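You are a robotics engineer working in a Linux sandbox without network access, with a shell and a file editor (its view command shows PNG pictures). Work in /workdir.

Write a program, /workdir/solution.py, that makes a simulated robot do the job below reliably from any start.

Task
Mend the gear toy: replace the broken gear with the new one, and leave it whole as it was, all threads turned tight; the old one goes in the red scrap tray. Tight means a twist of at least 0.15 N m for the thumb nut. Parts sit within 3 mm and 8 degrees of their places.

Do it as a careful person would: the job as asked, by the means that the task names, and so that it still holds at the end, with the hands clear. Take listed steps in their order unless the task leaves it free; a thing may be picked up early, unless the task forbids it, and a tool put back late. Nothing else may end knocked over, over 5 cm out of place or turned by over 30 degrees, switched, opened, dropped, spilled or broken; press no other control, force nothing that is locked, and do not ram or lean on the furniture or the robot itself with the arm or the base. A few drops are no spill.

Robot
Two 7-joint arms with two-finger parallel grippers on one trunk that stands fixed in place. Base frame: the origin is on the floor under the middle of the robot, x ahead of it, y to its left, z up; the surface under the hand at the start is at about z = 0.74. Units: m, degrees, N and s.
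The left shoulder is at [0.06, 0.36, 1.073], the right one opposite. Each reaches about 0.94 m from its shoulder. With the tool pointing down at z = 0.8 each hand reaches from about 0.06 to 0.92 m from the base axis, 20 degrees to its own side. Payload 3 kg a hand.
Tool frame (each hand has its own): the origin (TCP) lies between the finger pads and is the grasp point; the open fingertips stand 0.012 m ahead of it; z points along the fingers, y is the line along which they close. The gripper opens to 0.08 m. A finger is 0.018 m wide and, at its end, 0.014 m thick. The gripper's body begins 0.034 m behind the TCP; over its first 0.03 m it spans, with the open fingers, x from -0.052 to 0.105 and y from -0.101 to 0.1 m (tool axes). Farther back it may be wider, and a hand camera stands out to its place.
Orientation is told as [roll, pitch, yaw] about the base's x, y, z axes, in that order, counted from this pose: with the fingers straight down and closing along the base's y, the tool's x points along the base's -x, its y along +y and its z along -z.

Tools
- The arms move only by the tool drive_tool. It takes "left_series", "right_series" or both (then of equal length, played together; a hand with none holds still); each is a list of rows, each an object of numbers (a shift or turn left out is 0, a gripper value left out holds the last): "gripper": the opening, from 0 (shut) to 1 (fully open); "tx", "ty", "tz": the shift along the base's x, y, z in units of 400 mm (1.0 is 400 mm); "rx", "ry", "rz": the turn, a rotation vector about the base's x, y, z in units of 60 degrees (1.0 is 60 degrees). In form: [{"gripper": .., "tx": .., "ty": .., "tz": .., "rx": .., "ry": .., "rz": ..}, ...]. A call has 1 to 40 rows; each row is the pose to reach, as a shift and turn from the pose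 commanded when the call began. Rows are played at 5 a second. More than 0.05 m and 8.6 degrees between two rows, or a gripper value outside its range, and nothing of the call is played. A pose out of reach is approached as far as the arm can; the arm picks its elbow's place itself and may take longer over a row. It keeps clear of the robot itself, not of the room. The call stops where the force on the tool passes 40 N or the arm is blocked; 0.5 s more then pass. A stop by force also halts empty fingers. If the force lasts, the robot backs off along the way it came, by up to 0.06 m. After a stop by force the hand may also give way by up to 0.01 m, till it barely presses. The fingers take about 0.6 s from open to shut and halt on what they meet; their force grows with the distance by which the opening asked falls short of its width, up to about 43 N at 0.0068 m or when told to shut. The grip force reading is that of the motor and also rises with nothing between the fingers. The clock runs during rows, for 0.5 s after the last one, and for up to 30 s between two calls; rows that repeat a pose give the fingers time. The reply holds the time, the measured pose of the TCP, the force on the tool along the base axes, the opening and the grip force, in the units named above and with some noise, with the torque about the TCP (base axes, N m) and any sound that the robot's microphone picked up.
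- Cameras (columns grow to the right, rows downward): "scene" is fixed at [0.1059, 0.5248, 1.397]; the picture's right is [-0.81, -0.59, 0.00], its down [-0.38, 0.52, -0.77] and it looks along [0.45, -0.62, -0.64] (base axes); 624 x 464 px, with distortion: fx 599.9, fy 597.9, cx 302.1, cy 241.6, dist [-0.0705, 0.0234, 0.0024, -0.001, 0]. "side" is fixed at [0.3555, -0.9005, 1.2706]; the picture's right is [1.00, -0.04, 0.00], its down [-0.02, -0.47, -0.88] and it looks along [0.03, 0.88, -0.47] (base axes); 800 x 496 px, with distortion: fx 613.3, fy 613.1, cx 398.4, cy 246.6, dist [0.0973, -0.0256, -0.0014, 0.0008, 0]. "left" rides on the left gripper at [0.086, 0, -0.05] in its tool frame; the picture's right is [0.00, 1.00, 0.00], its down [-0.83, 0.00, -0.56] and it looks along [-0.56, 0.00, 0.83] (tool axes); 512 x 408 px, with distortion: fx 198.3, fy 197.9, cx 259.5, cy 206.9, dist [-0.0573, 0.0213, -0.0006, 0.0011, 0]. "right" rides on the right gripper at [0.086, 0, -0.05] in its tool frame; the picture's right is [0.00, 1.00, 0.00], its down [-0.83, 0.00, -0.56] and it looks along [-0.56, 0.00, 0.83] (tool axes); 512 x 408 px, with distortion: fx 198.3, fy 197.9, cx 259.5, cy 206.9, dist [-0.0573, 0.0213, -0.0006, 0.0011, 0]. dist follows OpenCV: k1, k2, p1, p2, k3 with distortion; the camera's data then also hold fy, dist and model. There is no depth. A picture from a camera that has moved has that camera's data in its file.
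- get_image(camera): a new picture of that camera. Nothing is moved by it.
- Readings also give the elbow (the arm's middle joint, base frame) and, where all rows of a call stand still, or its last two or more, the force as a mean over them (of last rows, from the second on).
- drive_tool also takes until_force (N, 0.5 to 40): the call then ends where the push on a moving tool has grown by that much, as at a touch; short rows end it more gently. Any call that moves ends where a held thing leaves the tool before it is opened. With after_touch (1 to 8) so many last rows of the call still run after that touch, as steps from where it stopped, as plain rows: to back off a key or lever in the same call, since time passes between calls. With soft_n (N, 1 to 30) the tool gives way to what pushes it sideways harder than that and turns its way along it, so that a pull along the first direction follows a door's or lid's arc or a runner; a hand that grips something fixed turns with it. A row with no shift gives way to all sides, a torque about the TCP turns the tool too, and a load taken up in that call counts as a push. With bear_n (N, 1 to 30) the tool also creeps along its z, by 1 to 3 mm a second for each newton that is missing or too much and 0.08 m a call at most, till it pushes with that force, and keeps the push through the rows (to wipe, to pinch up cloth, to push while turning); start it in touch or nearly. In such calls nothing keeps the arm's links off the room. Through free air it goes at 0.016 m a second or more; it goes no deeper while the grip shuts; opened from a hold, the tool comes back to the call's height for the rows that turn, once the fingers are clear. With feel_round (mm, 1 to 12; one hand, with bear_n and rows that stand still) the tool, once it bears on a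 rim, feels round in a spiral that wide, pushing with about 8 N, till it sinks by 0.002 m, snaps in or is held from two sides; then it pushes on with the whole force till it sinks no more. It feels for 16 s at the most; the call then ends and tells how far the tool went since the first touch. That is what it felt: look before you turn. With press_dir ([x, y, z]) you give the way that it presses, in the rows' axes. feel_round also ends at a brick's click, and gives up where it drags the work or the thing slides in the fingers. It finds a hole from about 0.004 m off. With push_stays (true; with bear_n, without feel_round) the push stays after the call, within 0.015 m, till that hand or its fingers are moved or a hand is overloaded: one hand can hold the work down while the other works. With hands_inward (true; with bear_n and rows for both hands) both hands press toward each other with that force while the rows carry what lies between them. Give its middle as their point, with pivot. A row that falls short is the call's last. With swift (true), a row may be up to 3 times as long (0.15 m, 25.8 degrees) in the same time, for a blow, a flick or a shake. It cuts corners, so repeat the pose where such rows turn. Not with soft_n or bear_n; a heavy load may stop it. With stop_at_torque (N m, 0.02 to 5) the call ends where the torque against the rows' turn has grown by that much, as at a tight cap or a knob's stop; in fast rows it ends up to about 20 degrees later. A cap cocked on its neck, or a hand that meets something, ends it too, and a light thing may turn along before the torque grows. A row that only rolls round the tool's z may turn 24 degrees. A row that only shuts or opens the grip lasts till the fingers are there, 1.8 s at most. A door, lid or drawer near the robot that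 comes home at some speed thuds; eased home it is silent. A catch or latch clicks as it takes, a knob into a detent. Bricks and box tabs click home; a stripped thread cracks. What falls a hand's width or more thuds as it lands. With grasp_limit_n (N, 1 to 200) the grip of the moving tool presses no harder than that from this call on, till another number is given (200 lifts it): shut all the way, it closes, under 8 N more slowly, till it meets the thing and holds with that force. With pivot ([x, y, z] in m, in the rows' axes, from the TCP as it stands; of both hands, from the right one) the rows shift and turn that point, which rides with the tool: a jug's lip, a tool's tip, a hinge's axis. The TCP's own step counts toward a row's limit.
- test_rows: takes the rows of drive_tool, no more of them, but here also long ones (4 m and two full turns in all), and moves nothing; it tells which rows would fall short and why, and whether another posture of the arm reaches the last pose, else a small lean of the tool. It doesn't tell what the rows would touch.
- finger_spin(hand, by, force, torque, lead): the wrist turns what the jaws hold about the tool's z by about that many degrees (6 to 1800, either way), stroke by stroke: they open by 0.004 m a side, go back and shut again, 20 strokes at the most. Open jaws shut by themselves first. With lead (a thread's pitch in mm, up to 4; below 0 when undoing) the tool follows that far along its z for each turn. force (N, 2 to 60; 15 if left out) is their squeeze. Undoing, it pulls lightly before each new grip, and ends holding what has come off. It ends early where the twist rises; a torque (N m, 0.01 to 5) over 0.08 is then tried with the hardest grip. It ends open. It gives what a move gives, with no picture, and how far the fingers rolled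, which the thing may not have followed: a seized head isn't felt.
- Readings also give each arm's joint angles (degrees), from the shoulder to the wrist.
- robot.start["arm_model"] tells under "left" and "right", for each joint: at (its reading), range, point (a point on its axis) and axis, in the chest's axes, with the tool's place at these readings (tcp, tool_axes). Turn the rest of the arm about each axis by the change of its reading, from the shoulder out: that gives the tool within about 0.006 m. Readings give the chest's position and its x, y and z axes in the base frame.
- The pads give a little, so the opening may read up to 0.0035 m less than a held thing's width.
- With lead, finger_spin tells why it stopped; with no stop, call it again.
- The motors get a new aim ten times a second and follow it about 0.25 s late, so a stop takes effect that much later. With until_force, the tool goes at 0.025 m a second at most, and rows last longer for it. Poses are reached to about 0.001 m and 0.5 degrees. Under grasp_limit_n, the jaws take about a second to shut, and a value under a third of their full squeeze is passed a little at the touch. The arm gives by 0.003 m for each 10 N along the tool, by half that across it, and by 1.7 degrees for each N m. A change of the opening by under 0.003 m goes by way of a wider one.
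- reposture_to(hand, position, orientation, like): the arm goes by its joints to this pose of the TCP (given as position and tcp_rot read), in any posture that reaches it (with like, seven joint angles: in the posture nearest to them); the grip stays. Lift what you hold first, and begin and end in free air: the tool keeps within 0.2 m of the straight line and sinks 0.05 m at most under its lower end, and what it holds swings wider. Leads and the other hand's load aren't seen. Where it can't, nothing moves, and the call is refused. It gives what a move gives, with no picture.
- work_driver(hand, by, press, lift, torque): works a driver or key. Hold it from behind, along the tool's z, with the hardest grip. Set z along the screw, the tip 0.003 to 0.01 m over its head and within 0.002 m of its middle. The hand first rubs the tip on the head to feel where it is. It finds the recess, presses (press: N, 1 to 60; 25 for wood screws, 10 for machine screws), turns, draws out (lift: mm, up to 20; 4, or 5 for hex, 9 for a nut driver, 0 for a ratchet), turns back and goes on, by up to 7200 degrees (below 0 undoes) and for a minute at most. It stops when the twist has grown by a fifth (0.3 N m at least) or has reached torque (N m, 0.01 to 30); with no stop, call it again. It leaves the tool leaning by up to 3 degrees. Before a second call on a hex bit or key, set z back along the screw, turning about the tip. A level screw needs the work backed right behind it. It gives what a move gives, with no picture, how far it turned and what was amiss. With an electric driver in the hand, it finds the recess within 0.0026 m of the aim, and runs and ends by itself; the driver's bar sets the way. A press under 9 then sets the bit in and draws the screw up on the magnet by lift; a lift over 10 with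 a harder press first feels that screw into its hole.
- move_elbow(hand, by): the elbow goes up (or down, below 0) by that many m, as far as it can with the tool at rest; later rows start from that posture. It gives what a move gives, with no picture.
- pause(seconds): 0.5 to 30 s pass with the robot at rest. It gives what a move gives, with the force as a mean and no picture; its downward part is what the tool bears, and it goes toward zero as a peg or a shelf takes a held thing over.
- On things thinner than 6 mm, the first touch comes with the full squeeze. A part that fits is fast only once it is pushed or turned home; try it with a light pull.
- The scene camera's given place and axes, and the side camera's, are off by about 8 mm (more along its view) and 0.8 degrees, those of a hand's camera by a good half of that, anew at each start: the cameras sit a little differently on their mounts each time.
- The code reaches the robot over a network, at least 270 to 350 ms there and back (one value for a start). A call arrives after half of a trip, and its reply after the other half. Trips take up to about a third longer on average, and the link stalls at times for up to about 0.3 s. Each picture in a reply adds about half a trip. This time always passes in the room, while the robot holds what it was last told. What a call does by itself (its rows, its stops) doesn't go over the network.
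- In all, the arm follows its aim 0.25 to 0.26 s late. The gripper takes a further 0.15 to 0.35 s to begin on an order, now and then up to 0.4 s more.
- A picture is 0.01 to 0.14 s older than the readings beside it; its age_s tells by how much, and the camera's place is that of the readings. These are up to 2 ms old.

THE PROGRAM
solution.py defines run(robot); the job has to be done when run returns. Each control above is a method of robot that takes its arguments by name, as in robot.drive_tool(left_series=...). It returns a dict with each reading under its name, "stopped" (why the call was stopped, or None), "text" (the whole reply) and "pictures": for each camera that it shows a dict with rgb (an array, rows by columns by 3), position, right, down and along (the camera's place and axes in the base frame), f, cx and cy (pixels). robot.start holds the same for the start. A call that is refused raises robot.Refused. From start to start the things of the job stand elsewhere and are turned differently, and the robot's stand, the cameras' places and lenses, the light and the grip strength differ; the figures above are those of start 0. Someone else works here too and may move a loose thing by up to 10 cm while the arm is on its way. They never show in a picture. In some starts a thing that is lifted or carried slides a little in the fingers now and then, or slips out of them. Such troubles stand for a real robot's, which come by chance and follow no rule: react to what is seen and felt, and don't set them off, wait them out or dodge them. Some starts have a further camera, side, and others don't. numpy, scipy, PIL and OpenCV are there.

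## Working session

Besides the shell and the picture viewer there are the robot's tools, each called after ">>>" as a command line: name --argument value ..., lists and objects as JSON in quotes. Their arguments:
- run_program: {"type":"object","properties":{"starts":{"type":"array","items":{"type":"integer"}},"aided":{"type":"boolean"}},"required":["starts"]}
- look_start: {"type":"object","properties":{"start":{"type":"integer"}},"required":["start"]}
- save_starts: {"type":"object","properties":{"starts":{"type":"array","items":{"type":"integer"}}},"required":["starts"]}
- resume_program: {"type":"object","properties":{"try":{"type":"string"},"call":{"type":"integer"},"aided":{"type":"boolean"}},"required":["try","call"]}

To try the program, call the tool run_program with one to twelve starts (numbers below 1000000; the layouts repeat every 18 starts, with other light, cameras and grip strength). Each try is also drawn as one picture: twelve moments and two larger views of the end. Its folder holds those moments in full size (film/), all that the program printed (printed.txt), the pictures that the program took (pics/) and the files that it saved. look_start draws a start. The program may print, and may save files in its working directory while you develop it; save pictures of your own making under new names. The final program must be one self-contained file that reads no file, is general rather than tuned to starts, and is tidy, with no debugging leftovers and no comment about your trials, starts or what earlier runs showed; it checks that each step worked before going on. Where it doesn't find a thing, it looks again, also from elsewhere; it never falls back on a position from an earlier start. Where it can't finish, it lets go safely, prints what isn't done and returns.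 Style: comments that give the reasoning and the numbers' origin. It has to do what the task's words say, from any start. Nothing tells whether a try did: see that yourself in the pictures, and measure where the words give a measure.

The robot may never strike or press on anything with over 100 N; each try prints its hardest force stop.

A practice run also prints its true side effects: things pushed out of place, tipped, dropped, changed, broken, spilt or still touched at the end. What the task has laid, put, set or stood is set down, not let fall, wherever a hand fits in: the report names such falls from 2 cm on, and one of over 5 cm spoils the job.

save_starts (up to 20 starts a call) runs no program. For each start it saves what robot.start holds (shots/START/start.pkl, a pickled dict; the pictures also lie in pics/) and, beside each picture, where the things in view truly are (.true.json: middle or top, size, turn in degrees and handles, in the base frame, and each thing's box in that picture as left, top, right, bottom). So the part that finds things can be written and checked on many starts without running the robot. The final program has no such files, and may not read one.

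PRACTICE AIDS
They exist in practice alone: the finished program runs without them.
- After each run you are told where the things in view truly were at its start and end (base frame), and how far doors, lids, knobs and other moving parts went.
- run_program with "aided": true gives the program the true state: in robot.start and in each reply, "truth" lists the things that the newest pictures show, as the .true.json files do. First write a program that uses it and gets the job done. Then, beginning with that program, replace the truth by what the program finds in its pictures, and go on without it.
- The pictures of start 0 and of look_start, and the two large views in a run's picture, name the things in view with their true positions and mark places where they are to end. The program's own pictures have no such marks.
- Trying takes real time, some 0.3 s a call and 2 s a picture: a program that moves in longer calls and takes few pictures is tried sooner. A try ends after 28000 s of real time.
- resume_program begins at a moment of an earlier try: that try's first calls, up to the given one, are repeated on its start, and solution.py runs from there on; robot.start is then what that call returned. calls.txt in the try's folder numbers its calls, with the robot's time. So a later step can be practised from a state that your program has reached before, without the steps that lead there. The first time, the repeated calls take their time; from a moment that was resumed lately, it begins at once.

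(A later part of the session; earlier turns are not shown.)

```bash
cd /workdir; cat dev/src/p4_hand.py
```

```text
# ---------------------------------------------------------------------------
# Moving one hand.
# ---------------------------------------------------------------------------

class Trouble(Exception):
    """A step didn't work; the message says why."""


class Missing(Trouble):
    """A thing isn't where it was thought to be."""

    def __init__(self, thing):
        super().__init__(f"the {thing.name} isn't where it was")
        self.thing = thing


def row(step=(0, 0, 0), swing=(0, 0, 0), opening=None):
    """One row of drive_tool, in its units of 0.4 m, 60 degrees and the full 0.08 m opening."""
    values = dict(zip(("tx", "ty", "tz", "rx", "ry", "rz"),
                      np.r_[np.divide(step, 0.4), np.divide(swing, 60)].tolist()))
    return values if opening is None else dict(values, gripper=min(opening / 0.08, 1.0))


class Hand:
    STEP, SWING, ROLL = 0.042, 8.0, 23.5  # a little under what a row may shift, turn and roll
    HUB = 0.207  # from the TCP back to where the wrist's axes meet
    WRIST_MIDDLE, WRIST_ROOM = -45, 141  # the last joint, kept 23 degrees off both its ends

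    def __init__(self, robot, side, readings):
        self.robot, self.side, self.readings = robot, side, readings
        self.sign = 1 if side == "left" else -1
        self.shoulder = np.array([0.06, 0.36 * self.sign])
        self.mount, self.cast = NOMINAL_MOUNT, None
        self.squeezing = False
        self.failed = []  # poses that the hand couldn't get to
        self.stuck = False
        # The place that a picture states is off the readings by a small, steady shift.
        self.offset = (np.asarray(robot.start["pictures"][side]["position"])
                       - place(self.pose @ NOMINAL_MOUNT))

    def read(self, name):
        return self.readings[f"{self.side}_{name}"]

    @property
    def pose(self):
        pose = shift(*self.read("position"))
        pose[:3, :3] = Rotation.from_euler("xyz", self.read("tcp_rot"), degrees=True).as_matrix()
        return pose @ FINGERS_DOWN

    @property
    def width(self):
        return self.read("grip_width")

    def look(self):
        picture = self.robot.get_image(camera=self.side)["pictures"][self.side]
        return View(picture, self.offset, self.mount, self.width, self.cast)

    def polar(self, point):
        """A point's distance and direction from the shoulder, seen from above."""
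        x, y = np.asarray(point)[:2] - self.shoulder
        return float(np.hypot(x, y)), float(np.degrees(np.arctan2(y, x)))

    def point_at(self, radius, direction, height):
        angle = np.radians(direction)
        return np.r_[self.shoulder + radius * np.array([np.cos(angle), np.sin(angle)]), height]

    def within_reach(self, point):
        radius, direction = self.polar(point)
        return self.point_at(np.clip(radius, 0.35, 0.72), direction, point[2])

    def wrist(self, pose):
        """The last joint's angle off its middle, with the elbow above the line to the hand."""
        return wrap(self.sign * (tool_yaw(pose) - self.polar(place(pose))[1]) - self.WRIST_MIDDLE)

    def yaw_at(self, point, wrist):
        return self.polar(point)[1] + self.sign * (wrist + self.WRIST_MIDDLE)

    def strain(self, pose):
        """From 0 for an easy pose to infinity for one that the arm can't take.

        The arm is taken to stand in the vertical plane through its shoulder and its wrist.
        The lengths of its links and the stop of its sixth joint are those of its arm_model.
        """
        hub = place(backed(pose, self.HUB))
        radius, direction = self.polar(hub)
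        across = np.linalg.norm(hub[:2] - self.shoulder * [1, -1])  # to the other arm's root
        outwards, sideways, down = (turn(z=-direction) @ pose)[:3, 2] * [1, 1, -1]
        lean = np.arctan2(outwards, down)
        ahead, up = radius - 0.088 * np.cos(lean), hub[2] - 0.088 * np.sin(lean) - 1.073
        span = np.hypot(ahead, up)
        if not 0.218 < span < 0.705 or abs(self.wrist(pose)) > self.WRIST_ROOM + 1 or across < 0.28:
            return np.inf
        droop = np.arccos((0.393 ** 2 + span ** 2 - 0.327 ** 2) / (2 * 0.393 * span))
        sixth = 77.8 + np.degrees(np.arctan2(up, ahead) - droop - lean)
        if sixth < -30:
            return np.inf
        return ((max(0.3 - span, 0) / 0.05) ** 2 + (max(span - 0.54, 0) / 0.12) ** 2
                + (max(-10 - sixth, 0) / 12) ** 2 + (sideways / 0.5) ** 4
                + (max(0.42 - across, 0) / 0.06) ** 2
                + 30 * sum(alike(pose, failed, 0.06, 10) for failed in self.failed))

    def drive(self, rows, **options):
        """Play rows; gives why they were stopped, or None."""
        try:
            reply = self.robot.drive_tool(**{f"{self.side}_series": rows}, **options)
        except self.robot.Refused as refusal:
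            raise Trouble(f"the {self.side} arm refused a move: {refusal}") from refusal
        self.readings.update(reply)
        if "gripper" in rows[0]:
            self.squeezing = "grasp_limit_n" in options
        if "left the tool" in (reply["stopped"] or ""):
            raise Trouble(f"something slipped out of the {self.side} hand")
        return reply["stopped"]

    def route(self, goal, height, turn_at, step=STEP, fineness=1):
        """Legs of poses: up to a height, round the shoulder to over the goal and down to it.

        The hand turns on the spot, at the share turn_at of the way, and never through the
        wrist's stop. It stands upright for a long turn, as a plain roll may be three times as fast.
        """
        def state(pose):
            lean = inverse(level(place(pose), tool_yaw(pose))) @ pose @ FINGERS_DOWN
            return np.r_[self.polar(place(pose)), pose[2, 3], self.wrist(pose),
                         turn_between(np.eye(4), lean)]

        def pose_of(values):
            point = self.point_at(*values[:3])
            return level(point, self.yaw_at(point, values[3])) @ turn(*values[4:]) @ FINGERS_DOWN

        first, last = state(self.pose), state(goal)
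        spot = np.r_[first[:2] + turn_at * (last[:2] - first[:2]), height]
        lean = last[4:] * (abs(last[3] - first[3]) < 50)
        if np.linalg.norm(first[4:]) < 1:
            lean = first[4:]
        corners = [first, np.r_[first[:2], height, first[3:]], np.r_[spot, first[3], lean],
                   np.r_[spot, last[3], lean], np.r_[spot, last[3:]],
                   np.r_[last[:2], height, last[3:]], last]
        legs = []
        for start, end in zip(corners, corners[1:]):
            change = np.abs(end - start)
            length = np.linalg.norm([change[0], np.radians(change[1]) * max(start[0], end[0]),
                                     change[2]])
            count = max(length / step, (change[1] + np.linalg.norm(change[4:])) / self.SWING,
                        change[3] / (self.ROLL if np.linalg.norm(start[4:]) < 1 else self.SWING))
            steps = int(np.ceil(count * fineness - 1e-6))
            legs.append([pose_of(start + (end - start) * (k + 1) / steps) for k in range(steps)])
        return legs

    def follow(self, legs, opening=None):
        """Go along a route, with a still row after each long leg, as the arm cuts corners."""
        poses = [pose for leg in legs for pose in leg + leg[1:][-1:]]
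        start, rows = self.pose, []
        for pose, following in zip(poses, poses[1:] + [None]):
            rows.append(row(place(pose) - place(start), turn_between(start, pose), opening))
            # A rotation vector flips at half a turn, so a call ends before that.
            if (following is None or len(rows) == 40
                    or np.linalg.norm(turn_between(start, following)) > 155):
                stopped = self.drive(rows)
                if stopped:
                    raise Trouble(f"the {self.side} hand was {stopped}")
                start, rows = pose, []
        if not alike(self.pose, start, 0.012, 6):
            self.failed.append(start)
            self.stuck = True
            raise Trouble(f"the {self.side} hand didn't get where it was sent")

    def go_home(self):
        """Go back by the joints to the pose and posture of the start, which is in free air."""
        position, orientation, like = (list(self.robot.start[f"{self.side}_{name}"])
                                       for name in ("position", "tcp_rot", "joint angles"))
        self.stuck = False
        try:
            self.readings.update(self.robot.reposture_to(hand=self.side, position=position,
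                                                         orientation=orientation, like=like))
        except self.robot.Refused as refusal:
            print(f"The {self.side} arm stays as it is: {refusal}")

    def glide(self, goal, step=STEP, **options):
        """Go straight to a pose nearby; gives why it was stopped, or None."""
        way, swing = place(goal) - place(self.pose), turn_between(self.pose, goal)
        count = int(max(np.linalg.norm(way) / step, np.linalg.norm(swing) / self.SWING)) + 1
        shares = [(k + 1) / count for k in range(count)] + [1]
        return self.drive([row(way * share, swing * share) for share in shares], **options)

    def rise(self, height, step=0.02, **options):
        return self.glide(raised(self.pose, height), step, **options)

    def approach(self, goal):
        """Come to a pose along the fingers.

        Friction leaves each move up to 1 mm off, so the last stretch is taken in short moves
        that each correct the one before.
        """
        for distance in (0.008, 0.003, 0, 0):
            left = place(inverse(goal) @ self.pose)
            if np.linalg.norm(left) < 0.45 * MM:
                break
            if -left[2] > distance - 2 * MM or distance == 0:
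                if self.glide(backed(goal, distance), 0.005, until_force=6):
                    self.failed.append(goal)
                    self.back_off(0.03)
                    raise Trouble(f"the {self.side} hand met something on its way down")

    def back_off(self, distance):
        self.glide(backed(self.pose, distance), 0.02)

    def push_down(self, depth, force):
        """Go down slowly by this much at the most; tells whether the force was met."""
        return bool(self.rise(-depth, 0.002, until_force=force))

    def open(self, opening):
        self.drive([row(opening=opening)])

    def shut(self, force):
        self.drive([row(opening=0), row()], grasp_limit_n=force)
```

```bash
cd /workdir; cat dev/src/p6_bench.py
```

```text
# ---------------------------------------------------------------------------
# The work bench: keeping track of the things, and handling any one of them.
# ---------------------------------------------------------------------------

# With this share of its outline on clear edges a thing counts as seen, and as surely seen.
SEEN, SURE = 0.25, 0.5
HOVER = 0.045  # from this far behind its grip, a thing shows whole in front of the fingers
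CARRY_FORCE = 25  # N; some fifty times the weight of any part


def cheapest(choices):
    """Of tuples that begin with a cost, the one with the least."""
    return min(choices, key=lambda choice: choice[0], default=(np.inf,))


def likeliest(choices):
    """Of tuples that begin with a score, the one with the highest."""
    return max(choices, key=lambda choice: choice[0])


class Bench:
    def __init__(self, robot):
        readings = dict(robot.start)
        self.hands = [Hand(robot, side, readings) for side in ("left", "right")]
        self.table = None
        self.toy = Thing("toy", BASE, 360)
        self.tray = Thing("scrap tray", TRAY, 180)
        # The seats' headings are first guesses; they are measured on the toy.
        self.flower = Part("flower wheel", FLOWER, 72, level((0.042, 0, 0.048), 15), 11, 39.5)
        self.crank = Part("crank", CRANK, 360, level((-0.042, 0, 0.048), 15), 11, 19.5, False)
        self.nuts = [Part("thumb nut", NUT, 0, shift(x, 0, 0.045), 11, 15.5)
                     for x in (-0.084, 0.084)]
        self.cover = Part("cover", COVER, 180, shift(z=0.041), 18, 13.5, False)
        self.old_gear, self.new_gear = (
            Part(name, big_gear(colour), 22.5, shift(z=0.019), 14, 20.5)
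            for name, colour in (("broken gear", "cream"), ("new gear", "orange")))
        self.small_gears = [Part(name, small_gear(colour), 30, level((x, 0, 0.019), 15))
                            for name, colour, x in (("crank gear", "red", -0.042),
                                                    ("flower gear", "blue", 0.042))]
        self.parts = [*self.small_gears, self.old_gear, self.cover, *self.nuts,
                      self.crank, self.flower]
        for part in self.parts:
            part.carrier, part.local = self.toy, part.seat
        self.parts.append(self.new_gear)
        self.lost = []  # things that have to be looked for before the work goes on

    def things(self, but=None):
        """All whose place is known, but for one thing and what rides on it."""
        return [thing for thing in [self.toy, self.tray, *self.parts]
                if thing.local is not None and but not in (thing, thing.carrier or thing)
                and (thing.carrier is not self.toy or self.toy.local is not None)]

    def held_by(self, hand):
        return next((part for part in self.parts if part.carrier is hand), None)

    def other(self, hand):
        return self.hands[hand is self.hands[0]]

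    def nearest_hand(self, point):
        """The hand that has a point most nearly in the middle of its reach; a free one first."""
        return min(self.hands,
                   key=lambda hand: abs(hand.polar(point)[0] - 0.5) + bool(self.held_by(hand)))

    # Looking

    def looks(self, thing):
        """A thing's shape, with the parts on it that help to place it and those that hide it."""
        marks = [*self.nuts, self.crank, self.flower]
        if self.cover.carrier is not self.toy:
            marks += self.small_gears
        shape = thing.shape_at(np.eye(4) if thing.local is None else thing.pose)
        for part in self.parts:
            if part.carrier is thing:
                shape += moved(part.shape, part.local, part in marks)
        for part in self.parts:
            if isinstance(part.carrier, Hand) and part is not thing and thing.local is not None:
                shape += moved(part.shape, inverse(thing.pose) @ part.pose, False)
        return shape

    def in_the_way(self, thing=None):
        """The solids of the other things; for a part, which may lie on them, only those like it."""
        mistaken = [None] + [colour for colour, _ in thing.shape] if thing in self.parts else None
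        return [solid for other in self.things(but=thing)
                for colour, solids in moved(other.shape, other.pose)
                if not mistaken or colour in mistaken for solid in solids]

    def sightings(self, views, thing, area, height=MAT):
        """Where in an area a level thing may stand, as (share of outline, pose, colour match)."""
        shape = self.looks(thing)
        found = []
        for match, guess in likely_poses(views, shape, height, thing.period or 10, area,
                                         self.in_the_way(thing)):
            if thing.local is not None:
                # Of the headings that look alike, the one nearest to the last is taken.
                change = heading(guess) - heading(thing.pose)
                period = 180 if thing is self.toy else thing.period or 1
                guess = spun(guess, wrap(change, period) - change)
            if match > 0.12:
                share, pose = likeliest(settle([view], shape, guess, thing.sliding)
                                        for view in views)
                found.append((share, pose if share >= SEEN else guess, match))
        return found

    def measure(self, view, thing):
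        """Correct a thing's pose by a picture from nearby; tells whether it was seen."""
        if tilt(thing.pose) > 1:
            return self.refine(view, thing, (2, 2, 2, 0, 0, 0))
        fits = [settle([view], self.looks(thing), thing.pose, thing.sliding)]
        if fits[0][0] < SURE or apart(fits[0][1], thing.pose) > 4 * MM:
            fits += self.sightings([view], thing, cells_near(thing.pose, 0.11), thing.pose[2, 3])
        share, pose = likeliest(fits)[:2]
        # A part that fits poorly and isn't where it should be has probably tipped over.
        doubtful = thing in self.parts and apart(pose, thing.pose) > 5 * MM
        if share < (SURE if doubtful else SEEN):
            return False
        thing.put(pose, thing.carrier)
        return True

    def refine(self, view, thing, spread):
        """Correct by a picture the pose of a thing that can only have moved a little."""
        share, pose = settle([view], self.looks(thing), thing.pose, spread)
        if share >= SEEN:
            thing.put(pose, thing.carrier)
        return share >= SEEN

    def views_round(self, point):
        """Pictures of a point from three sides, as far as there is room for the hand."""
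        hand, obstacles = self.nearest_hand(point), self.obstacles()
        radius, direction = hand.polar(point)
        views = []
        for wrist in np.array([115, 0, -115]) * (np.sign(hand.wrist(hand.pose)) or 1):
            poses = [tool_pose(stand, hand.yaw_at(stand, wrist)) for stand in
                     (hand.point_at(radius + off, direction, MAT + 0.115)
                      for off in (0, -0.03, 0.03, -0.06, 0.06, -0.1, 0.1))]
            cost, pose = cheapest((self.awkwardness(hand, pose, 0.08, obstacles) + 0.5 * k, pose)
                                  for k, pose in enumerate(poses))
            if cost < 9:
                self.travel(hand, pose, 0.08)
                views.append(hand.look())
        return views

    def lie_of(self, views, part, near):
        """How a part lies near a pose, any way up, as (share of outline, pose)."""
        # A part that fits nearly as well standing as tipped is taken to stand.
        fits = [(0, near)]
        for height in (MAT, TABLE):
            for _, guess, _ in self.sightings(views, part, cells_near(near, 0.06), height):
                share, pose = settle(views, part.shape, guess, part.sliding)
                fits.append((1.15 * share, pose))
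        guesses = tumbled_poses(views, part.shape, part.period, place(near), self.in_the_way(part))
        for guess in guesses + [likeliest(fits)[1]]:
            share, pose = settle(views, part.shape_at(guess), guess, part.tumbling)
            if carried(pose, part.skin)[:, 2].min() > TABLE - 3 * MM:
                fits.append((share, pose))
        return likeliest(fits)

    def examine(self, part, near):
        """Look closely for a part near a pose; tells whether it was found."""
        views = self.views_round(place(near))
        share, pose = self.lie_of(views, part, near) if len(views) > 1 else (0, near)
        if share < SEEN:
            return False
        # A part belongs to the toy if it is in its seat, and a nut as long as it is on its stud.
        x, y, z = np.abs(place(inverse(self.toy.pose @ part.seat) @ pose))
        if max(x, y, z - part.entry * (part in self.nuts)) < 3 * MM and tilt(pose) < 10:
            part.carrier, part.local = self.toy, part.seat
        else:
            part.put(pose)
        return True

    def overview(self, hand, point):
        """A picture from high up, leaning so that the camera looks nearly straight down."""
        point = hand.within_reach((*point[:2], 1.02))
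        self.travel(hand, tool_pose(point, 0, -15), None if self.held_by(hand) else 0.08)
        return hand.look()

    def overviews(self):
        """Pictures of all the table in reach; a picture spans 0.8 m across and 0.6 m ahead."""
        for x, left, right in ((0.42, 0.16, -0.32), (0.54, 0.05, -0.45), (0.4, 0.35, -0.15)):
            yield [self.overview(hand, (x, y)) for hand, y in zip(self.hands, (left, right))]

    def recognise(self, views, thing):
        """Look for a thing all over the table, the likeliest place first; tells if it was found."""
        def promise(sighting):
            share, pose, match = sighting
            return share + match - (0 if thing.local is None else 2 * apart(pose, thing.pose))

        area = self.table.area if self.table else np.ones(CELLS.shape[:2], bool)
        tried = []
        for share, pose, match in sorted(self.sightings(views, thing, area), key=promise)[::-1]:
            if thing not in self.parts:
                if share + match > 0.5:
                    thing.put(pose)
                    return True
            elif all(apart(pose, other) > 0.04 for other in tried):
                if self.examine(thing, pose):
                    return True
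                tried.append(pose)
        return False

    def find(self, thing):
        """Look from above where a thing was last, and then everywhere."""
        if thing.local is not None:
            last = place(thing.pose)
            if self.recognise([self.overview(self.nearest_hand(last), last)], thing):
                return
        if not any(self.recognise(views, thing) for views in self.overviews()):
            raise Trouble(f"the {thing.name} is nowhere to be seen")

    def survey(self):
        """Find the toy, set the cameras right on it, and then find the mat and the other things."""
        views = next((views for views in self.overviews() if self.recognise(views, self.toy)), None)
        if not views:
            raise Trouble("the toy is nowhere to be seen")
        closer = [view for hand, overview in zip(self.hands[::-1], views[::-1])
                  for view in self.calibrate(hand, overview)]
        for thing in (self.tray, self.new_gear):
            self.table = Table(views + closer, self.toy.pose, self.in_the_way())
            if not self.recognise(views, thing):
                self.find(thing)
        self.table = Table(views + closer, self.toy.pose, self.in_the_way())

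    def calibrate(self, hand, overview):
        """Find how the hand's camera sits, from pictures of the toy at three turns of the wrist.

        The overview's other place tells a turn of the camera from one of the toy.
        """
        views = []
        for wrist, along, height in ((0, 0, 0.19), (-115, -0.04, 0.15), (115, 0.04, 0.14)):
            point = hand.within_reach(carried(self.toy.pose, (along, 0, height)))
            self.travel(hand, tool_pose(point, hand.yaw_at(point, wrist)), 0.08)
            views.append(hand.look())
        hand.cast = np.median([view.cast for view in views], axis=0)
        for view in views + [overview]:
            view.balance(hand.cast)
        pose, _ = fit(views, self.looks(self.toy), self.toy.pose,
                      reaches=(20, 14, 10, 7, 5, 4, 3), calibrate=True)
        for part in (self.crank, self.flower):
            turned, _ = fit(views, part.shape, pose @ part.seat, (0, 0, 0, 0, 0, 30))
            part.local = part.seat = inverse(pose) @ turned
        shape = self.looks(self.toy)
        if min(fit([view], shape, pose, (0.1, 0.1, 0, 0, 0, 0), (2,))[1] for view in views) < SEEN:
            raise Missing(self.toy)
        overview.mount = views[0].mount
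        earlier, share = fit([overview], shape, pose)
        unmoved = share >= SEEN and apart(earlier, pose) < 0.008
        pose, _ = fit(views + [overview] * unmoved, shape, pose, reaches=(5, 3, 2, 2),
                      calibrate=True)
        hand.mount = views[0].mount
        self.toy.put(pose)
        return views

    def dropped(self, hand):
        """The part that has fallen out of a hand's fingers, if one has."""
        part = self.held_by(hand)
        if not part or hand.width > part.width / 2:
            return None
        part.put(level((*place(part.pose)[:2], MAT), heading(part.pose)))
        return part

    def check_hold(self, hand, view):
        """Make sure that the hand still has its part, and see how it sits in the fingers."""
        part = self.held_by(hand)
        if self.dropped(hand):
            raise Missing(part)
        # Between flat pads a part can only slide along them and swing about the closing line.
        # The cover's ends are too far off to tell how it has slid lengthwise.
        spread = (0 if part is self.cover else 1, 0.3, 1, 0.3, 2, 2)
        shape = moved(part.shape, part.local)
        share, tool = settle([view], shape, view.tool, spread)
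        if share < SURE:
            slid = likeliest(settle([view], shape, view.tool @ shift(z=slide) @ turn(y=swing),
                                    spread)
                             for slide in (-0.004, 0.004, 0.008) for swing in (-12, 0, 12))
            share, tool = slid if slid[0] > share + 0.1 else (share, tool)
        if share >= SEEN:
            part.local = inverse(view.tool) @ tool @ part.local

    # Getting about

    def obstacles(self, but=None, more=()):
        points = [carried(thing.pose, thing.skin) for thing in self.things(but)
                  if not isinstance(thing.carrier, Hand)]
        around_mat = self.table.others if self.table else np.zeros((0, 3))
        return cKDTree(np.vstack([around_mat, *points, *more]))

    def make_room(self, hand, goal):
        """Swing the other arm outwards if the way of the hand or its wrist leads near it."""
        other = self.other(hand)
        way = np.vstack([np.linspace(place(backed(hand.pose, back)), place(backed(goal, back)), 8)
                         for back in (0, Hand.HUB)])[:, :2]
        if np.linalg.norm(way - place(other.pose)[:2], axis=1).min() > 0.36:
            return
        # Each hand sweeps 0.15 m round its TCP; the rest is for the forearms.
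        for direction in other.sign * np.arange(-30, 56, 5):
            point = other.point_at(0.42, direction, max(other.pose[2, 3], 0.93))
            if np.linalg.norm(way - point[:2], axis=1).min() > 0.42 and (
                    other.sign * (point[1] - goal[1, 3]) > 0.25):
                break
        wrist = np.clip(other.wrist(other.pose), -Hand.WRIST_ROOM, Hand.WRIST_ROOM)
        other.follow(other.route(tool_pose(point, other.yaw_at(point, wrist)), point[2], 1))

    def travel(self, hand, goal, opening=None, beside=False):
        """Take the lowest way to a pose that leaves 15 mm of room all round; with a part, slowly.

        With beside, the other hand stays, and this one turns before it sets out.
        """
        if not beside:
            self.make_room(hand, goal)
        points = hand_skin(round(max(hand.width, opening or 0) / MM))
        part = self.held_by(hand)
        if part:
            points = np.vstack([points, carried(part.local, part.skin)])
        obstacles = self.obstacles()
        lowest = max(hand.pose[2, 3], goal[2, 3])
        ways = []
        for height, turn_at in itertools.product(np.arange(lowest, max(lowest, 0.93) + MM, 0.012),
                                                 (0,) if beside else (0.5, 0, 1)):
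            poses = sum(hand.route(goal, height, turn_at, fineness=3)[1:-1], [])
            swept = np.vstack([carried(pose, points) for pose in poses] or [[0, 0, 1]])
            room = min(clearance(obstacles, swept, 0.015), swept[:, 2].min() - MAT)
            beyond = any(np.isinf(hand.strain(pose)) for pose in poses[::3])
            ways.append((room - 0.01 * beyond, height, turn_at))
            if ways[-1][0] == 0.015:
                break
        _, height, turn_at = likeliest(ways)
        hand.follow(hand.route(goal, height, turn_at, 0.025 if part else Hand.STEP), opening)

    def come_to(self, hand, thing, pose, opening=None):
        """Bring a hand to a pose in a thing's frame, and see from there that the thing has stayed."""
        for _ in range(3):
            goal = thing.pose @ pose
            if np.isinf(hand.strain(goal)):
                raise Trouble(f"the {thing.name} is out of the {hand.side} hand's reach")
            self.travel(hand, goal, opening)
            view = hand.look()
            if self.held_by(hand):
                self.check_hold(hand, view)
            if not self.measure(view, thing):
                break
            if apart(goal, thing.pose @ pose) < 0.012:
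                return view
            if thing in self.parts:
                raise Trouble(f"the {thing.name} has been moved")  # it may need another grip
        raise Missing(thing)

    # Choosing grips and places

    def awkwardness(self, hand, pose, opening, obstacles):
        """How hard a pose is to come to and how tight; infinite if it can't be taken."""
        strain = max(hand.strain(pose), hand.strain(backed(pose, HOVER)))
        if np.isinf(strain):
            return strain
        points = carried(pose, hand_skin(round(opening / MM)))
        room, below = clearance(obstacles, points, 0.02), self.table.below(points)
        if below > 3 * MM:
            return np.inf
        clash = max(0.004 - room, 2 * (below - MM), 0)
        return strain + ((0.02 - room) / 0.006) ** 2 + (clash / MM) ** 2

    def effort(self, hand, start, goal):
        """A small cost for the way between two poses, to choose among equals."""
        return apart(start, goal) + abs(hand.wrist(start) - hand.wrist(goal)) / 600

    def best_grip(self, part, targets=()):
        """The hand, and its pose in the part's frame, that best suit the part and a target."""
        obstacles = self.obstacles(but=part)
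        choices = []
        for (grip, width), hand in itertools.product(part.grips(), self.hands):
            start = part.pose @ grip
            cost = (self.awkwardness(hand, start, width + SLACK, obstacles)
                    + self.effort(hand, hand.pose, start))
            if cost > cheapest(choices)[0]:
                continue
            # A grip that doesn't suit the target means setting the part down once more.
            again = 15 * bool(targets) + abs(tool_lean(grip)) / 20 + tilt(part.stance(grip)) / 2
            if targets and part.held_upright(grip):
                again = min(again, self.best_target(hand, part, grip, targets, obstacles)[0])
            choices.append((cost + again, hand, grip, width))
        if np.isinf(cheapest(choices)[0]):
            raise Trouble(f"no hand can take the {part.name}")
        _, hand, grip, part.width = cheapest(choices)
        return hand, grip

    def best_target(self, hand, part, grip, targets, obstacles):
        """Of poses that are all right for a part, the easiest with this grip, with its cost."""
        return cheapest((self.awkwardness(hand, target @ grip, part.opening, obstacles)
                         + self.effort(hand, part.pose @ grip, target @ grip), target)
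                        for target in targets)

    def parking(self, hand, part, grip, keep_clear=()):
        """The nearest pose on the mat with room to set a part down and take it up again."""
        obstacles = self.obstacles(but=part, more=keep_clear)
        room = self.table.room(obstacles.data[obstacles.data[:, 2] < MAT + 0.07])
        spots = CELLS[::5, ::5][room[::5, ::5] > 0.015]
        outline = part.skin[np.unique(np.round(part.skin[:, :2] / 0.006), axis=0,
                                      return_index=True)[1]]
        stance = part.stance(grip)
        regrip = part.grip_pose(min(part.grip_turns, key=lambda yaw: abs(wrap(yaw - tool_yaw(grip)))))
        options = []
        for angle in range(-180, 180, 15):
            yaw = tool_yaw(part.pose @ grip) - tool_yaw(grip) + angle
            gaps = room[cells_of(spots[:, None] + carried(turn(z=yaw), outline)[:, :2])].min(1)
            costs = (10 * np.linalg.norm(spots - place(part.pose)[:2], axis=1) + abs(angle) / 200
                     + (np.maximum(0.035 - gaps, 0) / 0.008) ** 2
                     + (np.maximum(self.table.front + 0.1 - spots[:, 0], 0) / 0.05) ** 2)
            options += [(cost, yaw, *spot) for cost, spot in zip(costs[gaps > 0.008],
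                                                                 spots[gaps > 0.008])]
        best = np.inf, None
        for cost, yaw, x, y in sorted(options):
            if cost > best[0]:
                break
            pose = level((x, y, MAT), yaw)
            cost += self.effort(hand, part.pose @ grip, pose @ stance @ grip)
            for tool in (pose @ stance @ grip, pose @ regrip):
                if cost + hand.strain(tool) >= best[0]:
                    break
                cost += self.awkwardness(hand, tool, part.opening, obstacles)
            else:
                best = cheapest([best, (cost, pose @ stance)])
        return best

    # Handling

    def take(self, hand, part, force=CARRY_FORCE, grip=FINGERS_DOWN):
        """Shut the fingers on a part, which they centre; gives its pose in the tool frame."""
        hand.shut(force)
        if abs(hand.width - part.width) > 0.0045:
            hand.open(part.opening)
            hand.back_off(HOVER)
            raise Missing(part)
        local = inverse(hand.pose) @ part.pose
        return shift(y=-(local @ grip)[1, 3]) @ local

    def reach_for(self, hand, part, grip, force=CARRY_FORCE):
        """Go to a part, look at it, or at the toy that it sits in, and grip it."""
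        seen = self.toy if part.carrier is self.toy else part
        self.come_to(hand, seen, inverse(seen.pose) @ part.pose @ backed(grip, HOVER), part.opening)
        hand.approach(part.pose @ grip)
        return self.take(hand, part, force, grip)

    def lift(self, hand, part, grip):
        """Take a loose part and lift it straight off; if it drags the toy along, put it back."""
        local = self.reach_for(hand, part, grip)
        start, before = hand.pose, (part.carrier, part.local)
        part.carrier, part.local = hand, local
        # A part that only rubs on its shafts comes on, as the hand gives way at each stop.
        for _ in range(4):
            if not hand.glide(raised(start, part.entry + 0.006), 0.005, until_force=3):
                return
        hand.glide(start, 0.005, until_force=8)
        part.carrier, part.local = before
        raise Trouble(f"the {part.name} didn't come up")

    def pick_up(self, part, targets=()):
        """Get a loose part into a hand, if possible one that can take it to one of the targets."""
        if not isinstance(part.carrier, Hand):
            hand, grip = self.best_grip(part, targets)
            self.lift(hand, part, grip)
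        return part.carrier

    def pick_up_for(self, part, targets):
        """Get a part upright into a hand; gives the hand and the target that it can reach best."""
        for _ in range(3):
            hand = self.pick_up(part, targets)
            grip = inverse(part.local)
            cost, target = self.best_target(hand, part, grip, targets, self.obstacles())
            if np.isfinite(cost) and part.held_upright(grip):
                return hand, target
            self.park(part)
        raise Trouble(f"no grip takes the {part.name} where it has to go")

    def set_down(self, hand, part, pose, carrier=None):
        """Lower a part from over a pose until it stands, let go, and see that it stays upright."""
        goal = pose @ inverse(part.local)
        hand.glide(raised(goal, 0.005), 0.005, until_force=3)
        touched = hand.push_down(0.02, 2)
        if not touched or hand.pose[2, 3] > goal[2, 3] + 0.008:
            hand.rise(0.03)
            self.table.rule_out(pose)
            raise Trouble(f"the {part.name} found no footing")
        floor = carried(pose, part.skin)[:, 2].min() if tilt(pose) > 1 else pose[2, 3]
        yaw = tool_yaw(hand.pose) - tool_yaw(inverse(part.local))
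        part.put(level((*place(part.pose)[:2], floor), yaw), carrier)
        hand.open(part.opening)
        hand.back_off(HOVER)
        if not self.measure(hand.look(), part):
            raise Missing(part)

    def park(self, part, keep_clear=()):
        """Stand a loose part on the mat, out of the way, unless it stands so already."""
        if part.carrier is None and tilt(part.pose) < 1 and part.pose[2, 3] < MAT + MM:
            obstacles = self.obstacles(but=part, more=keep_clear)
            if clearance(obstacles, carried(part.pose, part.skin), 0.02) > 0.008:
                return
        hand = self.pick_up(part)
        cost, pose = self.parking(hand, part, inverse(part.local), keep_clear)
        if np.isinf(cost):
            raise Trouble(f"there is no room for the {part.name}")
        self.travel(hand, raised(pose @ inverse(part.local), 0.02))
        self.check_hold(hand, hand.look())
        self.set_down(hand, part, pose)

    def clear_hands(self):
        """Let go of whatever is fixed to the toy, lift both hands off, and note what has fallen."""
        for hand in self.hands:
            if self.held_by(hand):
                hand.drive([row()] * 4)  # empty fingers take this long to shut
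                self.lost += filter(None, [self.dropped(hand)])
            elif hand.squeezing:
                hand.open(hand.width + 0.008)
            if hand.pose[2, 3] < MAT + 0.12:
                hand.rise(MAT + 0.13 - hand.pose[2, 3])
        for hand in self.hands:
            if hand.stuck:
                self.other(hand).go_home()
                hand.go_home()
```

```bash
cd /workdir; cat dev/src/p2_shapes.py dev/harness.py dev/x_torque.py dev/build.py; cat dev/around.sh dev/s.sh
```

```text
# ---------------------------------------------------------------------------
# The things, as unions of convex solids. Sizes are in mm, measured in pictures
# and between the fingers. Each thing's origin is the middle of its underside.
# The toy's x runs from the crank's end to the flower's end.
# ---------------------------------------------------------------------------

def ring(radius, z, x=0.0, y=0.0, corners=24):
    angle = np.arange(corners) * 2 * np.pi / corners
    return np.c_[x + radius * np.cos(angle), y + radius * np.sin(angle), np.full(corners, z)]


def lathe(profile, x=0.0, y=0.0):
    """A round solid from pairs of radius and height."""
    return np.vstack([ring(radius, z, x, y) for radius, z in profile]) * MM


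def rod(radius, bottom, top, x=0.0, y=0.0):
    return lathe([(radius, bottom), (radius, top)], x, y)


def block(xs, ys, zs):
    return np.array(list(itertools.product(xs, ys, zs))) * MM


def slab(length, width, corner, profile):
    """A plate with round corners; the profile gives pairs of inset and height."""
    return np.vstack([lathe([(corner - inset, z) for inset, z in profile],
                            i * (length / 2 - corner), j * (width / 2 - corner))
                      for i in (-1, 1) for j in (-1, 1)])


def ellipsoid(radii, centre):
    steps = np.radians(np.arange(-90, 91, 22.5))
    ball = np.vstack([ring(np.cos(a), np.sin(a), corners=16) for a in steps])
    return (ball * radii + centre) * MM


def around(solid, count):
    return [carried(turn(z=360 * k / count), solid) for k in range(count)]


def toothed(count, root, tip, half_widths):
    """A gear's disc with one tooth along x; the widths are at its root, middle and tip."""
    radii = (root - 1, (root + tip) / 2, tip)
    tooth = np.vstack([block([r], [-half, half], [0, 5.6]) for r, half in zip(radii, half_widths)])
    return [rod(root, 0, 5.6)] + around(tooth, count)


def moved(shape, pose, colour=True):
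    """The shape at another pose; without colour it only hides what is behind it."""
    return [(name if colour else None, [carried(pose, solid) for solid in solids])
            for name, solids in shape]


def solids_of(shape):
    return [solid for _, solids in shape for solid in solids]


def small_gear(colour):
    return [(colour, toothed(12, 14.6, 20.2, (2.27, 2.12, 1.05))
             + [rod(6.3, 0, 21), rod(5.1, 0, 29), lathe([(3.5, 0), (3.5, 38.4), (2.5, 39.4)])])]


def big_gear(colour):
    return [(colour, toothed(16, 20.1, 26.3, (2.24, 1.61, 0.72)) + [rod(8.6, 0, 20)])]


# A shape lists (colour, solids) from the bottom up, so that later ones hide earlier ones.
BASE = [("green", [slab(209.3, 99.2, 3.8, [(1.1, -0.3), (0, 2.4), (0, 14), (1.1, 16.7),
                                           (3.8, 17.8)])]),
        (None, [solid for x in (-84, 84) for solid in (rod(9, 17, 41, x), rod(3, 41, 56, x))])]
COVER = [("clear", [block([-100, 100], [-26.7, 26.7], [0, 4])]
          + [block([-55, 55], [side * 24.2, side * 26.7], [0, 11]) for side in (-1, 1)])]
NUT = [("black", [lathe([(9.5, 0.4), (12.65, 3), (12.65, 13.2)])])]
CRANK = [("red", [rod(10.7, 0.4, 25.6), block([0, 31.4], [-6.5, 6.5], [20.5, 25])]),
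         ("yellow", [lathe([(6, 25.5), (7.45, 37), (7.15, 41.5), (5, 44)], 25)])]
FLOWER = [("pink", [rod(7, 0, 21)] + around(ellipsoid([13.2, 13.6, 4.7], [21.5, 0, 21]), 5)),
          ("yellow", [lathe([(10.4, 23.2), (10.6, 31.6), (10.3, 35.4), (8.4, 37.6)])])]
TRAY = [("red", [block([-58, 58], [-48, 48], [0, 4])]
         + [block([-58, 58], [side * 46, side * 49], [0, 24]) for side in (-1, 1)]
         + [block([side * 56, side * 59], [-48, 48], [0, 24]) for side in (-1, 1)])]


def pads(opening):
    """The black finger pads in the tool frame: a block each, with a round boss inside."""
    half = opening / MM / 2
    boss = lathe([(6.4, half), (7.5, half + 1.85)], y=6)[:, [0, 2, 1]]
    pad = block([-10.7, 8.4], [half + 0.85, half + 9.45], [-4.2, 9.95])
    return [("black", [solid * [1, side, 1] for solid in (pad, boss) for side in (-1, 1)])]


def finger_solids(opening):
    """Pads and links in the tool frame, a little larger than they are."""
    half = opening / MM / 2
    solids = []
    for side in (-1, 1):
        pad = block([-10, 10], [side * (half - 0.5), side * (half + 16)], [-12, 13.5])
        link = np.vstack([block([-11, 11], [side * (half + 4), side * (half + 17)], [-4]),
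                          block([-20, 20], [side * (half + 10), side * (half + 50)], [-34])])
        solids += [pad, link]
    return solids




# ======================= development harness (not in the final file) =======================
import resource, pickle, time, os, traceback
_LOG = open('log.txt', 'w'); _REC = []; _N = [0]; _TR = [None]; _JOB = [None]
def log(*a): _LOG.write(' '.join(str(x) for x in a) + '\n'); _LOG.flush()
def _p(T): return '(%.1f %.1f %.1f y%.1f t%.1f)' % (*(place(T) * 1000), heading(T), tilt(T))
_NAMES = {'toy': 'gear toy base', 'scrap tray': 'red scrap tray', 'cover': 'gear cover'}
def _truth(name, near):
    c = [t for t in (_TR[0] or []) if t['name'] == _NAMES.get(name, name) and 'centre' in t]
    if not c: return ''
    t = min(c, key=lambda t: np.linalg.norm(np.array(t['centre'][:2]) - near[:2]))
    return 'TRUE %s y%s t%s z%s' % (t['centre'][:2], t['yaw'], t['tilt'], t['foot_top_z'])
class _Robot:
    def __init__(s, r): s.r = r; s.start = r.start; s.Refused = r.Refused
    def __getattr__(s, name):
        def call(**kw):
            rep = getattr(s.r, name)(**kw); _N[0] += 1
            if name == 'get_image':
                _TR[0] = rep.get('truth'); log('#%d pic%d %s' % (_N[0], len(_REC), kw['camera']))
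            elif name == 'reposture_to': log('#%d' % _N[0], 'reposture', kw['hand'], rep[kw['hand'] + '_position'])
            elif name == 'drive_tool':
                n = 'left' if 'left_series' in kw else 'right'; rows = kw[n + '_series']
                o = {k: v for k, v in kw.items() if 'series' not in k and k != 'press_dir'}
                extra = [l[:230] for l in rep['text'].split('\n') if l and not l.startswith(('stops so far', 'left_', 'right_', 'chest', 'clock', 'left joints', 'right joints'))]
                log('#%d %.0fs %s x%d' % (_N[0], rep['clock'], n[0], len(rows)), rep[n + '_position'], rep[n + '_tcp_rot'], 'w', rep[n + '_grip_width'], 'F', rep.get(n + '_mean force', rep[n + '_force']), 'Tz', rep[n + '_ft_torque'][2],
                    'j', [round(rep[n + '_joint angles'][k]) for k in (0, 1, 2, 3, 6)] + [round(rep[n + '_elbow'][2] * 100)], o or '', extra or '')
            return rep
        return call
_look = Hand.look
def _look2(s):
    pic = s.robot.get_image(camera=s.side)['pictures'][s.side]; v = View(pic, s.offset, s.mount, s.width, s.cast); v.index = len(_REC)
    rec = dict(pic={k: x for k, x in pic.items() if k != 'rgb'}, jpg=cv2.imencode('.png', np.asarray(pic['rgb']))[1], offset=s.offset, mount=s.mount, opening=s.width, cast=s.cast, side=s.side, truth=_TR[0], call=_N[0],
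               belief={(t.name, i): (t.pose, getattr(t.carrier, 'name', getattr(t.carrier, 'side', None))) for i, t in enumerate(_JOB[0].things())})
    _REC.append(1)
    with open('views.pkl', 'ab') as f: pickle.dump(rec, f)
    return v
Hand.look = _look2
_fit = fit; _LAST = [None]
def fit(*a, **k):
    r = _fit(*a, **k); _LAST[0] = r; return r
def _wrap(cls, name, after):
    f = getattr(cls, name)
    def g(s, *a, **k):
        pre = after(s, a, None, None); r = f(s, *a, **k); after(s, a, r, pre if pre is not None else 0); return r
    setattr(cls, name, g)
def _m(s, a, r, pre):
    t = a[1]
    if pre is None: _SH.clear(); return t.pose
    d = inverse(pre) @ t.pose
    log('   measure', t.name, r, ' '.join('%.2f' % x for x in _SH), _p(t.pose), 'change', _p(d), _truth(t.name, place(t.pose)))
_SH = []; _settle = settle
def settle(*a):
    r = _settle(*a); _SH.append(r[0]); return r
_wrap(Bench, 'measure', _m); _wrap(Bench, 'refine', _m)
def _h(s, a, r, pre):
    t = s.held_by(a[0])
    if pre is None: _SH.clear(); return t.local
    log('   hold', t.name, 'share %.2f' % max(_SH), 'in tool', np.round(place(t.local) * 1000, 1), 'was', np.round(place(pre) * 1000, 1), 'turned', np.round(turn_between(pre, t.local), 1), _p(t.pose), _truth(t.name, place(t.pose)))
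_wrap(Bench, 'check_hold', _h)
def _r(s, a, r, pre):
    if pre is not None: log('   recognise', a[1].name, r, _p(a[1].pose) + _truth(a[1].name, place(a[1].pose)) if r else '')
_wrap(Bench, 'recognise', _r)
def _c(s, a, r, pre):
    if pre is not None:
        k = inverse(NOMINAL_MOUNT) @ a[0].mount
        log('   mount', np.round(np.r_[place(k) / MM, turn_between(np.eye(4), k)], 2), _p(s.toy.pose), _truth('toy', place(s.toy.pose)))
_wrap(Bench, 'calibrate', _c)
def _l(s, a, r, pre):
    if pre is None: _SH.clear(); return 1
    log('   lie', a[1].name, ' '.join('%.2f' % x for x in _SH[-7:]), '-> %.2f' % r[0], _p(r[1]), 'near', _p(a[2]), _truth(a[1].name, place(a[2])))
_wrap(Bench, 'lie_of', _l)
def _g(s, a, r, pre):
    if pre is not None: log('   grip', a[0].name, r[0].side, 'lean part %.0f world %.0f h %.0f w %.0f resid %.0f' % (tool_lean(r[1]), tool_lean(a[0].pose @ r[1]), 1000 * carried(r[1], (0, 0, PAD))[2], a[0].width * 1000, tilt(a[0].stance(r[1]))), 'awk %.1f' % s.awkwardness(r[0], a[0].pose @ r[1], a[0].opening, s.obstacles(but=a[0])))
_wrap(Bench, 'best_grip', _g)
_print = print
def print(*a): log('!!', *a); _print(*a)
def run(robot):
    R = _Robot(robot); first = 0
    global RESUME
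    if 'arm_model' in robot.start and robot.start['clock'] < 0.1: RESUME = None
    if RESUME:
        RESUME = min(RESUME.split(','), key=lambda f: abs(pickle.load(open(f, 'rb'))[1]['readings']['clock'] - robot.start.get('clock', 0)))
        log('resume', RESUME, robot.start.get('clock'), list(robot.start))
        first, job, N = pickle.load(open(RESUME, 'rb')); _N[0] = N
        pickle.dump(pickle.load(open(os.path.join(os.path.dirname(RESUME), 'start.pkl'), 'rb')), open('start.pkl', 'wb'))
        R.start = pickle.load(open(os.path.join(os.path.dirname(RESUME), 'start.pkl'), 'rb'))
    else:
        pickle.dump({k: v for k, v in robot.start.items()}, open('start.pkl', 'wb'))
    fresh = Job(R); _JOB[0] = fresh
    if RESUME: _restore(fresh, job)
    job = fresh; steps = job.steps(); t0 = time.time()
    try:
        for index, (name, *step) in enumerate(steps):
            if index < first: continue
            if index >= STOP: break
            if 'HOOK' in globals() and HOOK(job, index): break
            log('==', index, name, 'call', _N[0], 'real %.0f cpu %.0f' % (time.time() - t0, time.process_time()))
            pickle.dump((index, _state(job), _N[0]), open('state%02d.pkl' % index, 'wb'))
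            try: job.attempt(*step)
            except Trouble as e:
                print('GAVE UP at', index, name, e); return
        print('DONE', job.hands[0].readings['clock'], 'real %.0f cpu %.0f mem %d' % (time.time() - t0, time.process_time(), resource.getrusage(0).ru_maxrss / 1000))
    except Exception:
        print(traceback.format_exc()[-900:])
def _all(j): return [j.toy, j.tray] + j.parts
def _state(j):
    every = _all(j) + j.hands
    return dict(things=[({k: v for k, v in vars(t).items() if k not in ('carrier', 'shape', 'skin')}, every.index(t.carrier) if t.carrier else None) for t in _all(j)],
                mounts=[h.mount for h in j.hands], casts=[h.cast for h in j.hands], readings={k: v for k, v in j.hands[0].readings.items() if k not in ('pictures', 'arm_model')}, table=j.table and vars(j.table))
def _restore(j, st):
    every = _all(j) + j.hands
    for t, (d, c) in zip(_all(j), st['things']):
        t.local = d['local']; t.carrier = None if c is None else every[c]
        if 'seat' in d: t.seat = d['seat']
    for h, m in zip(j.hands, st['mounts']): h.mount = m
    for h, c in zip(j.hands, st.get('casts', [None, None])): h.cast = c
    j.hands[0].readings.update(st['readings'])
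    if st['table']:
        j.table = Table.__new__(Table); vars(j.table).update(st['table']); j.table.heights = np.where(distances_to(j.table.mat) < 0.004, MAT, TABLE)
        j.table.front = CELLS[j.table.mat > 0, 0].min()
        if 'inner' in st['table']: j.table.free = st['table']['inner']; j.table.area = j.table.area > 0

def HOOK(job, index):
    if index != 11 or place(job.toy.pose)[1] < -0.1: return False
    nut = job.nuts[int(place(job.toy.pose)[0] * 1000) % 2]; hand = job.hand_at(nut)
    job.come_to(hand, job.toy, inverse(job.toy.pose) @ raised(job.across(hand, nut, -25), HOVER), NUT_OPENING)
    start = job.across(hand, nut, -25)
    hand.approach(start); hand.approach(raised(start, -0.005)); job.take(hand, nut, 200)
    hand.drive([row((0, 0, -0.0025)), row((0, 0, -0.005))]); curve = []
    for k in range(10):
        hand.drive([row(swing=(0, 0, 2))] * 2); curve.append(hand.read('ft_torque')[2])
    print('UNDO', curve)
    hand.drive([row(opening=NUT_OPENING)]); hand.glide(tool_pose(place(start), tool_yaw(hand.pose)))
    job.wrench(hand, nut, -72, stop_at_torque=0.25); hand.rise(HOVER)
    return False
"""build.py final | build.py dev [STOP] [RESUME state file]"""
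import glob,sys
src=''.join(open(f).read() for f in sorted(glob.glob('/workdir/dev/src/p*.py')))
if sys.argv[1]=='dev':
    src+=open('/workdir/dev/harness.py').read()
    src+='STOP = %d\nRESUME = %r\n'%(int(sys.argv[2]) if len(sys.argv)>2 else 99, sys.argv[3] if len(sys.argv)>3 else None)
    if len(sys.argv)>4: src+=open(sys.argv[4]).read()
open('/workdir/solution.py','w').write(src); compile(src,'s','exec'); print(src.count('\n'),'lines')
#!/bin/bash
# around.sh RUN START N_BEFORE N_AFTER [nth]: log lines round the nth "!!"
python3 /workdir/dev/show.py $1 $2 0 9999 ${6:-175} | sed 's/ j \[[^]]*\]//; s/ *$//; s/the right hand was stopped in //; s/the left hand was stopped in //; s/; the commanded pose.*//' | awk -v b=$3 -v a=$4 -v n=${5:-1} '{L[NR]=$0} /^!!/{c++; if(c==n)p=NR} END{for(i=p-b;i<=p+a;i++)print L[i]}'
#!/bin/bash
# s.sh RUN START FROM TO
python3 /workdir/dev/show.py $1 $2 $3 $4 ${5:-200} | sed 's/ j \[[^]]*\]//; s/ *$//; s/the right hand was stopped in //; s/the left hand was stopped in //; s/; the commanded pose.*//'
```

```bash
cd /workdir; ls | head -60 | tr '\n' ' '; echo; d=$(ls -d tries/042* runs/042* 2>/dev/null | head -3); echo $d; cat dev/show.py
```

```text
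dev pics runs shots solution.py start0 
runs/042_start36 runs/042_start37 runs/042_start38
"""show.py RUN START [from [to]] : short log; steps only when no range is given"""
import sys,re
run,s=int(sys.argv[1]),sys.argv[2]
L=open(f'/workdir/runs/{run:03d}_start{s}/log.txt').read().split('\n')
def short(l):
    l=re.sub(r"'stops so far: [^']*',? ?",'',l).replace(' []','')
    l=re.sub(r'''\[["']stopped in row (\d+) \(\w+ hand\): (the force on the tool changed|the torque grew)[^\]]*\]?''',lambda m:'STOP%s:%s'%(m[1],'F' if 'force' in m[2] else 'T'),l)
    l=re.sub(r'\[(-?\d\.\d+), (-?\d\.\d+), (\d\.\d+)\] \[',lambda m:'[%.1f %.1f %.1f] ['%tuple(1000*float(x) for x in m.groups()),l,count=1)
    for a,b in (("'until_force'","uf"),("'grasp_limit_n'","gl"),("'stop_at_torque'","tq"),(', ',' '),(' t0.0',''),('share ','')): l=l.replace(a,b)
    return l[:int(sys.argv[5]) if len(sys.argv)>5 else 190]
if len(sys.argv)==3:
    for l in L:
        if l and not l.startswith('#'): print(short(l))
else:
    a=int(sys.argv[3]); b=int(sys.argv[4]) if len(sys.argv)>4 else 9999; n=0
    for l in L:
        m=re.match(r'#(\d+)',l)
        if m: n=int(m[1])
        if a<=n<=b and l: print(short(l))
```

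```bash
cd /workdir; ls runs/042_start38 runs/042_start38/* | head -50 | tr '\n' ' '; echo; cat runs/042_start38/printed.txt | cut -c1-400 | head -30; grep -n "^==" runs/042_start38/log.txt
```

```text
runs/042_start38/calls.txt runs/042_start38/film.png runs/042_start38/log.txt runs/042_start38/printed.txt runs/042_start38/solution.py runs/042_start38/start.pkl runs/042_start38/state00.pkl runs/042_start38/state01.pkl runs/042_start38/state02.pkl runs/042_start38/state03.pkl runs/042_start38/state04.pkl runs/042_start38/state05.pkl runs/042_start38/state06.pkl runs/042_start38/state07.pkl runs/042_start38/state08.pkl runs/042_start38/state09.pkl runs/042_start38/state10.pkl runs/042_start38/state11.pkl runs/042_start38/state12.pkl runs/042_start38/state13.pkl runs/042_start38/views.pkl  runs/042_start38: calls.txt film film.png log.txt pics printed.txt solution.py start.pkl state00.pkl state01.pkl state02.pkl state03.pkl state04.pkl state05.pkl state06.pkl state07.pkl state08.pkl state09.pkl state10.pkl state11.pkl state12.pkl state13.pkl views.pkl  runs/042_start38/film: 00_0s.png 01_30s.png 
DONE 904.0 real 1801 cpu 56 mem 246
1:== 0 find the things call 0 real 0 cpu 1
35:== 1 pull off the flower wheel call 27 real 162 cpu 24
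66:== 2 pull off the crank call 53 real 260 cpu 26
96:== 3 unscrew a thumb nut call 78 real 364 cpu 28
141:== 4 unscrew a thumb nut call 119 real 596 cpu 34
187:== 5 lift off the cover call 161 real 829 cpu 36
206:== 6 put the broken gear in the tray call 176 real 891 cpu 39
227:== 7 fit the new gear call 191 real 944 cpu 41
255:== 8 put the cover back call 210 real 1024 cpu 46
279:== 9 screw a thumb nut tight call 228 real 1098 cpu 49
335:== 10 screw a thumb nut tight call 279 real 1401 cpu 52
386:== 11 push the crank home call 325 real 1685 cpu 54
417:== 12 push the flower wheel home call 350 real 1744 cpu 55
447:== 13 look the toy over call 374 real 1795 cpu 55
```

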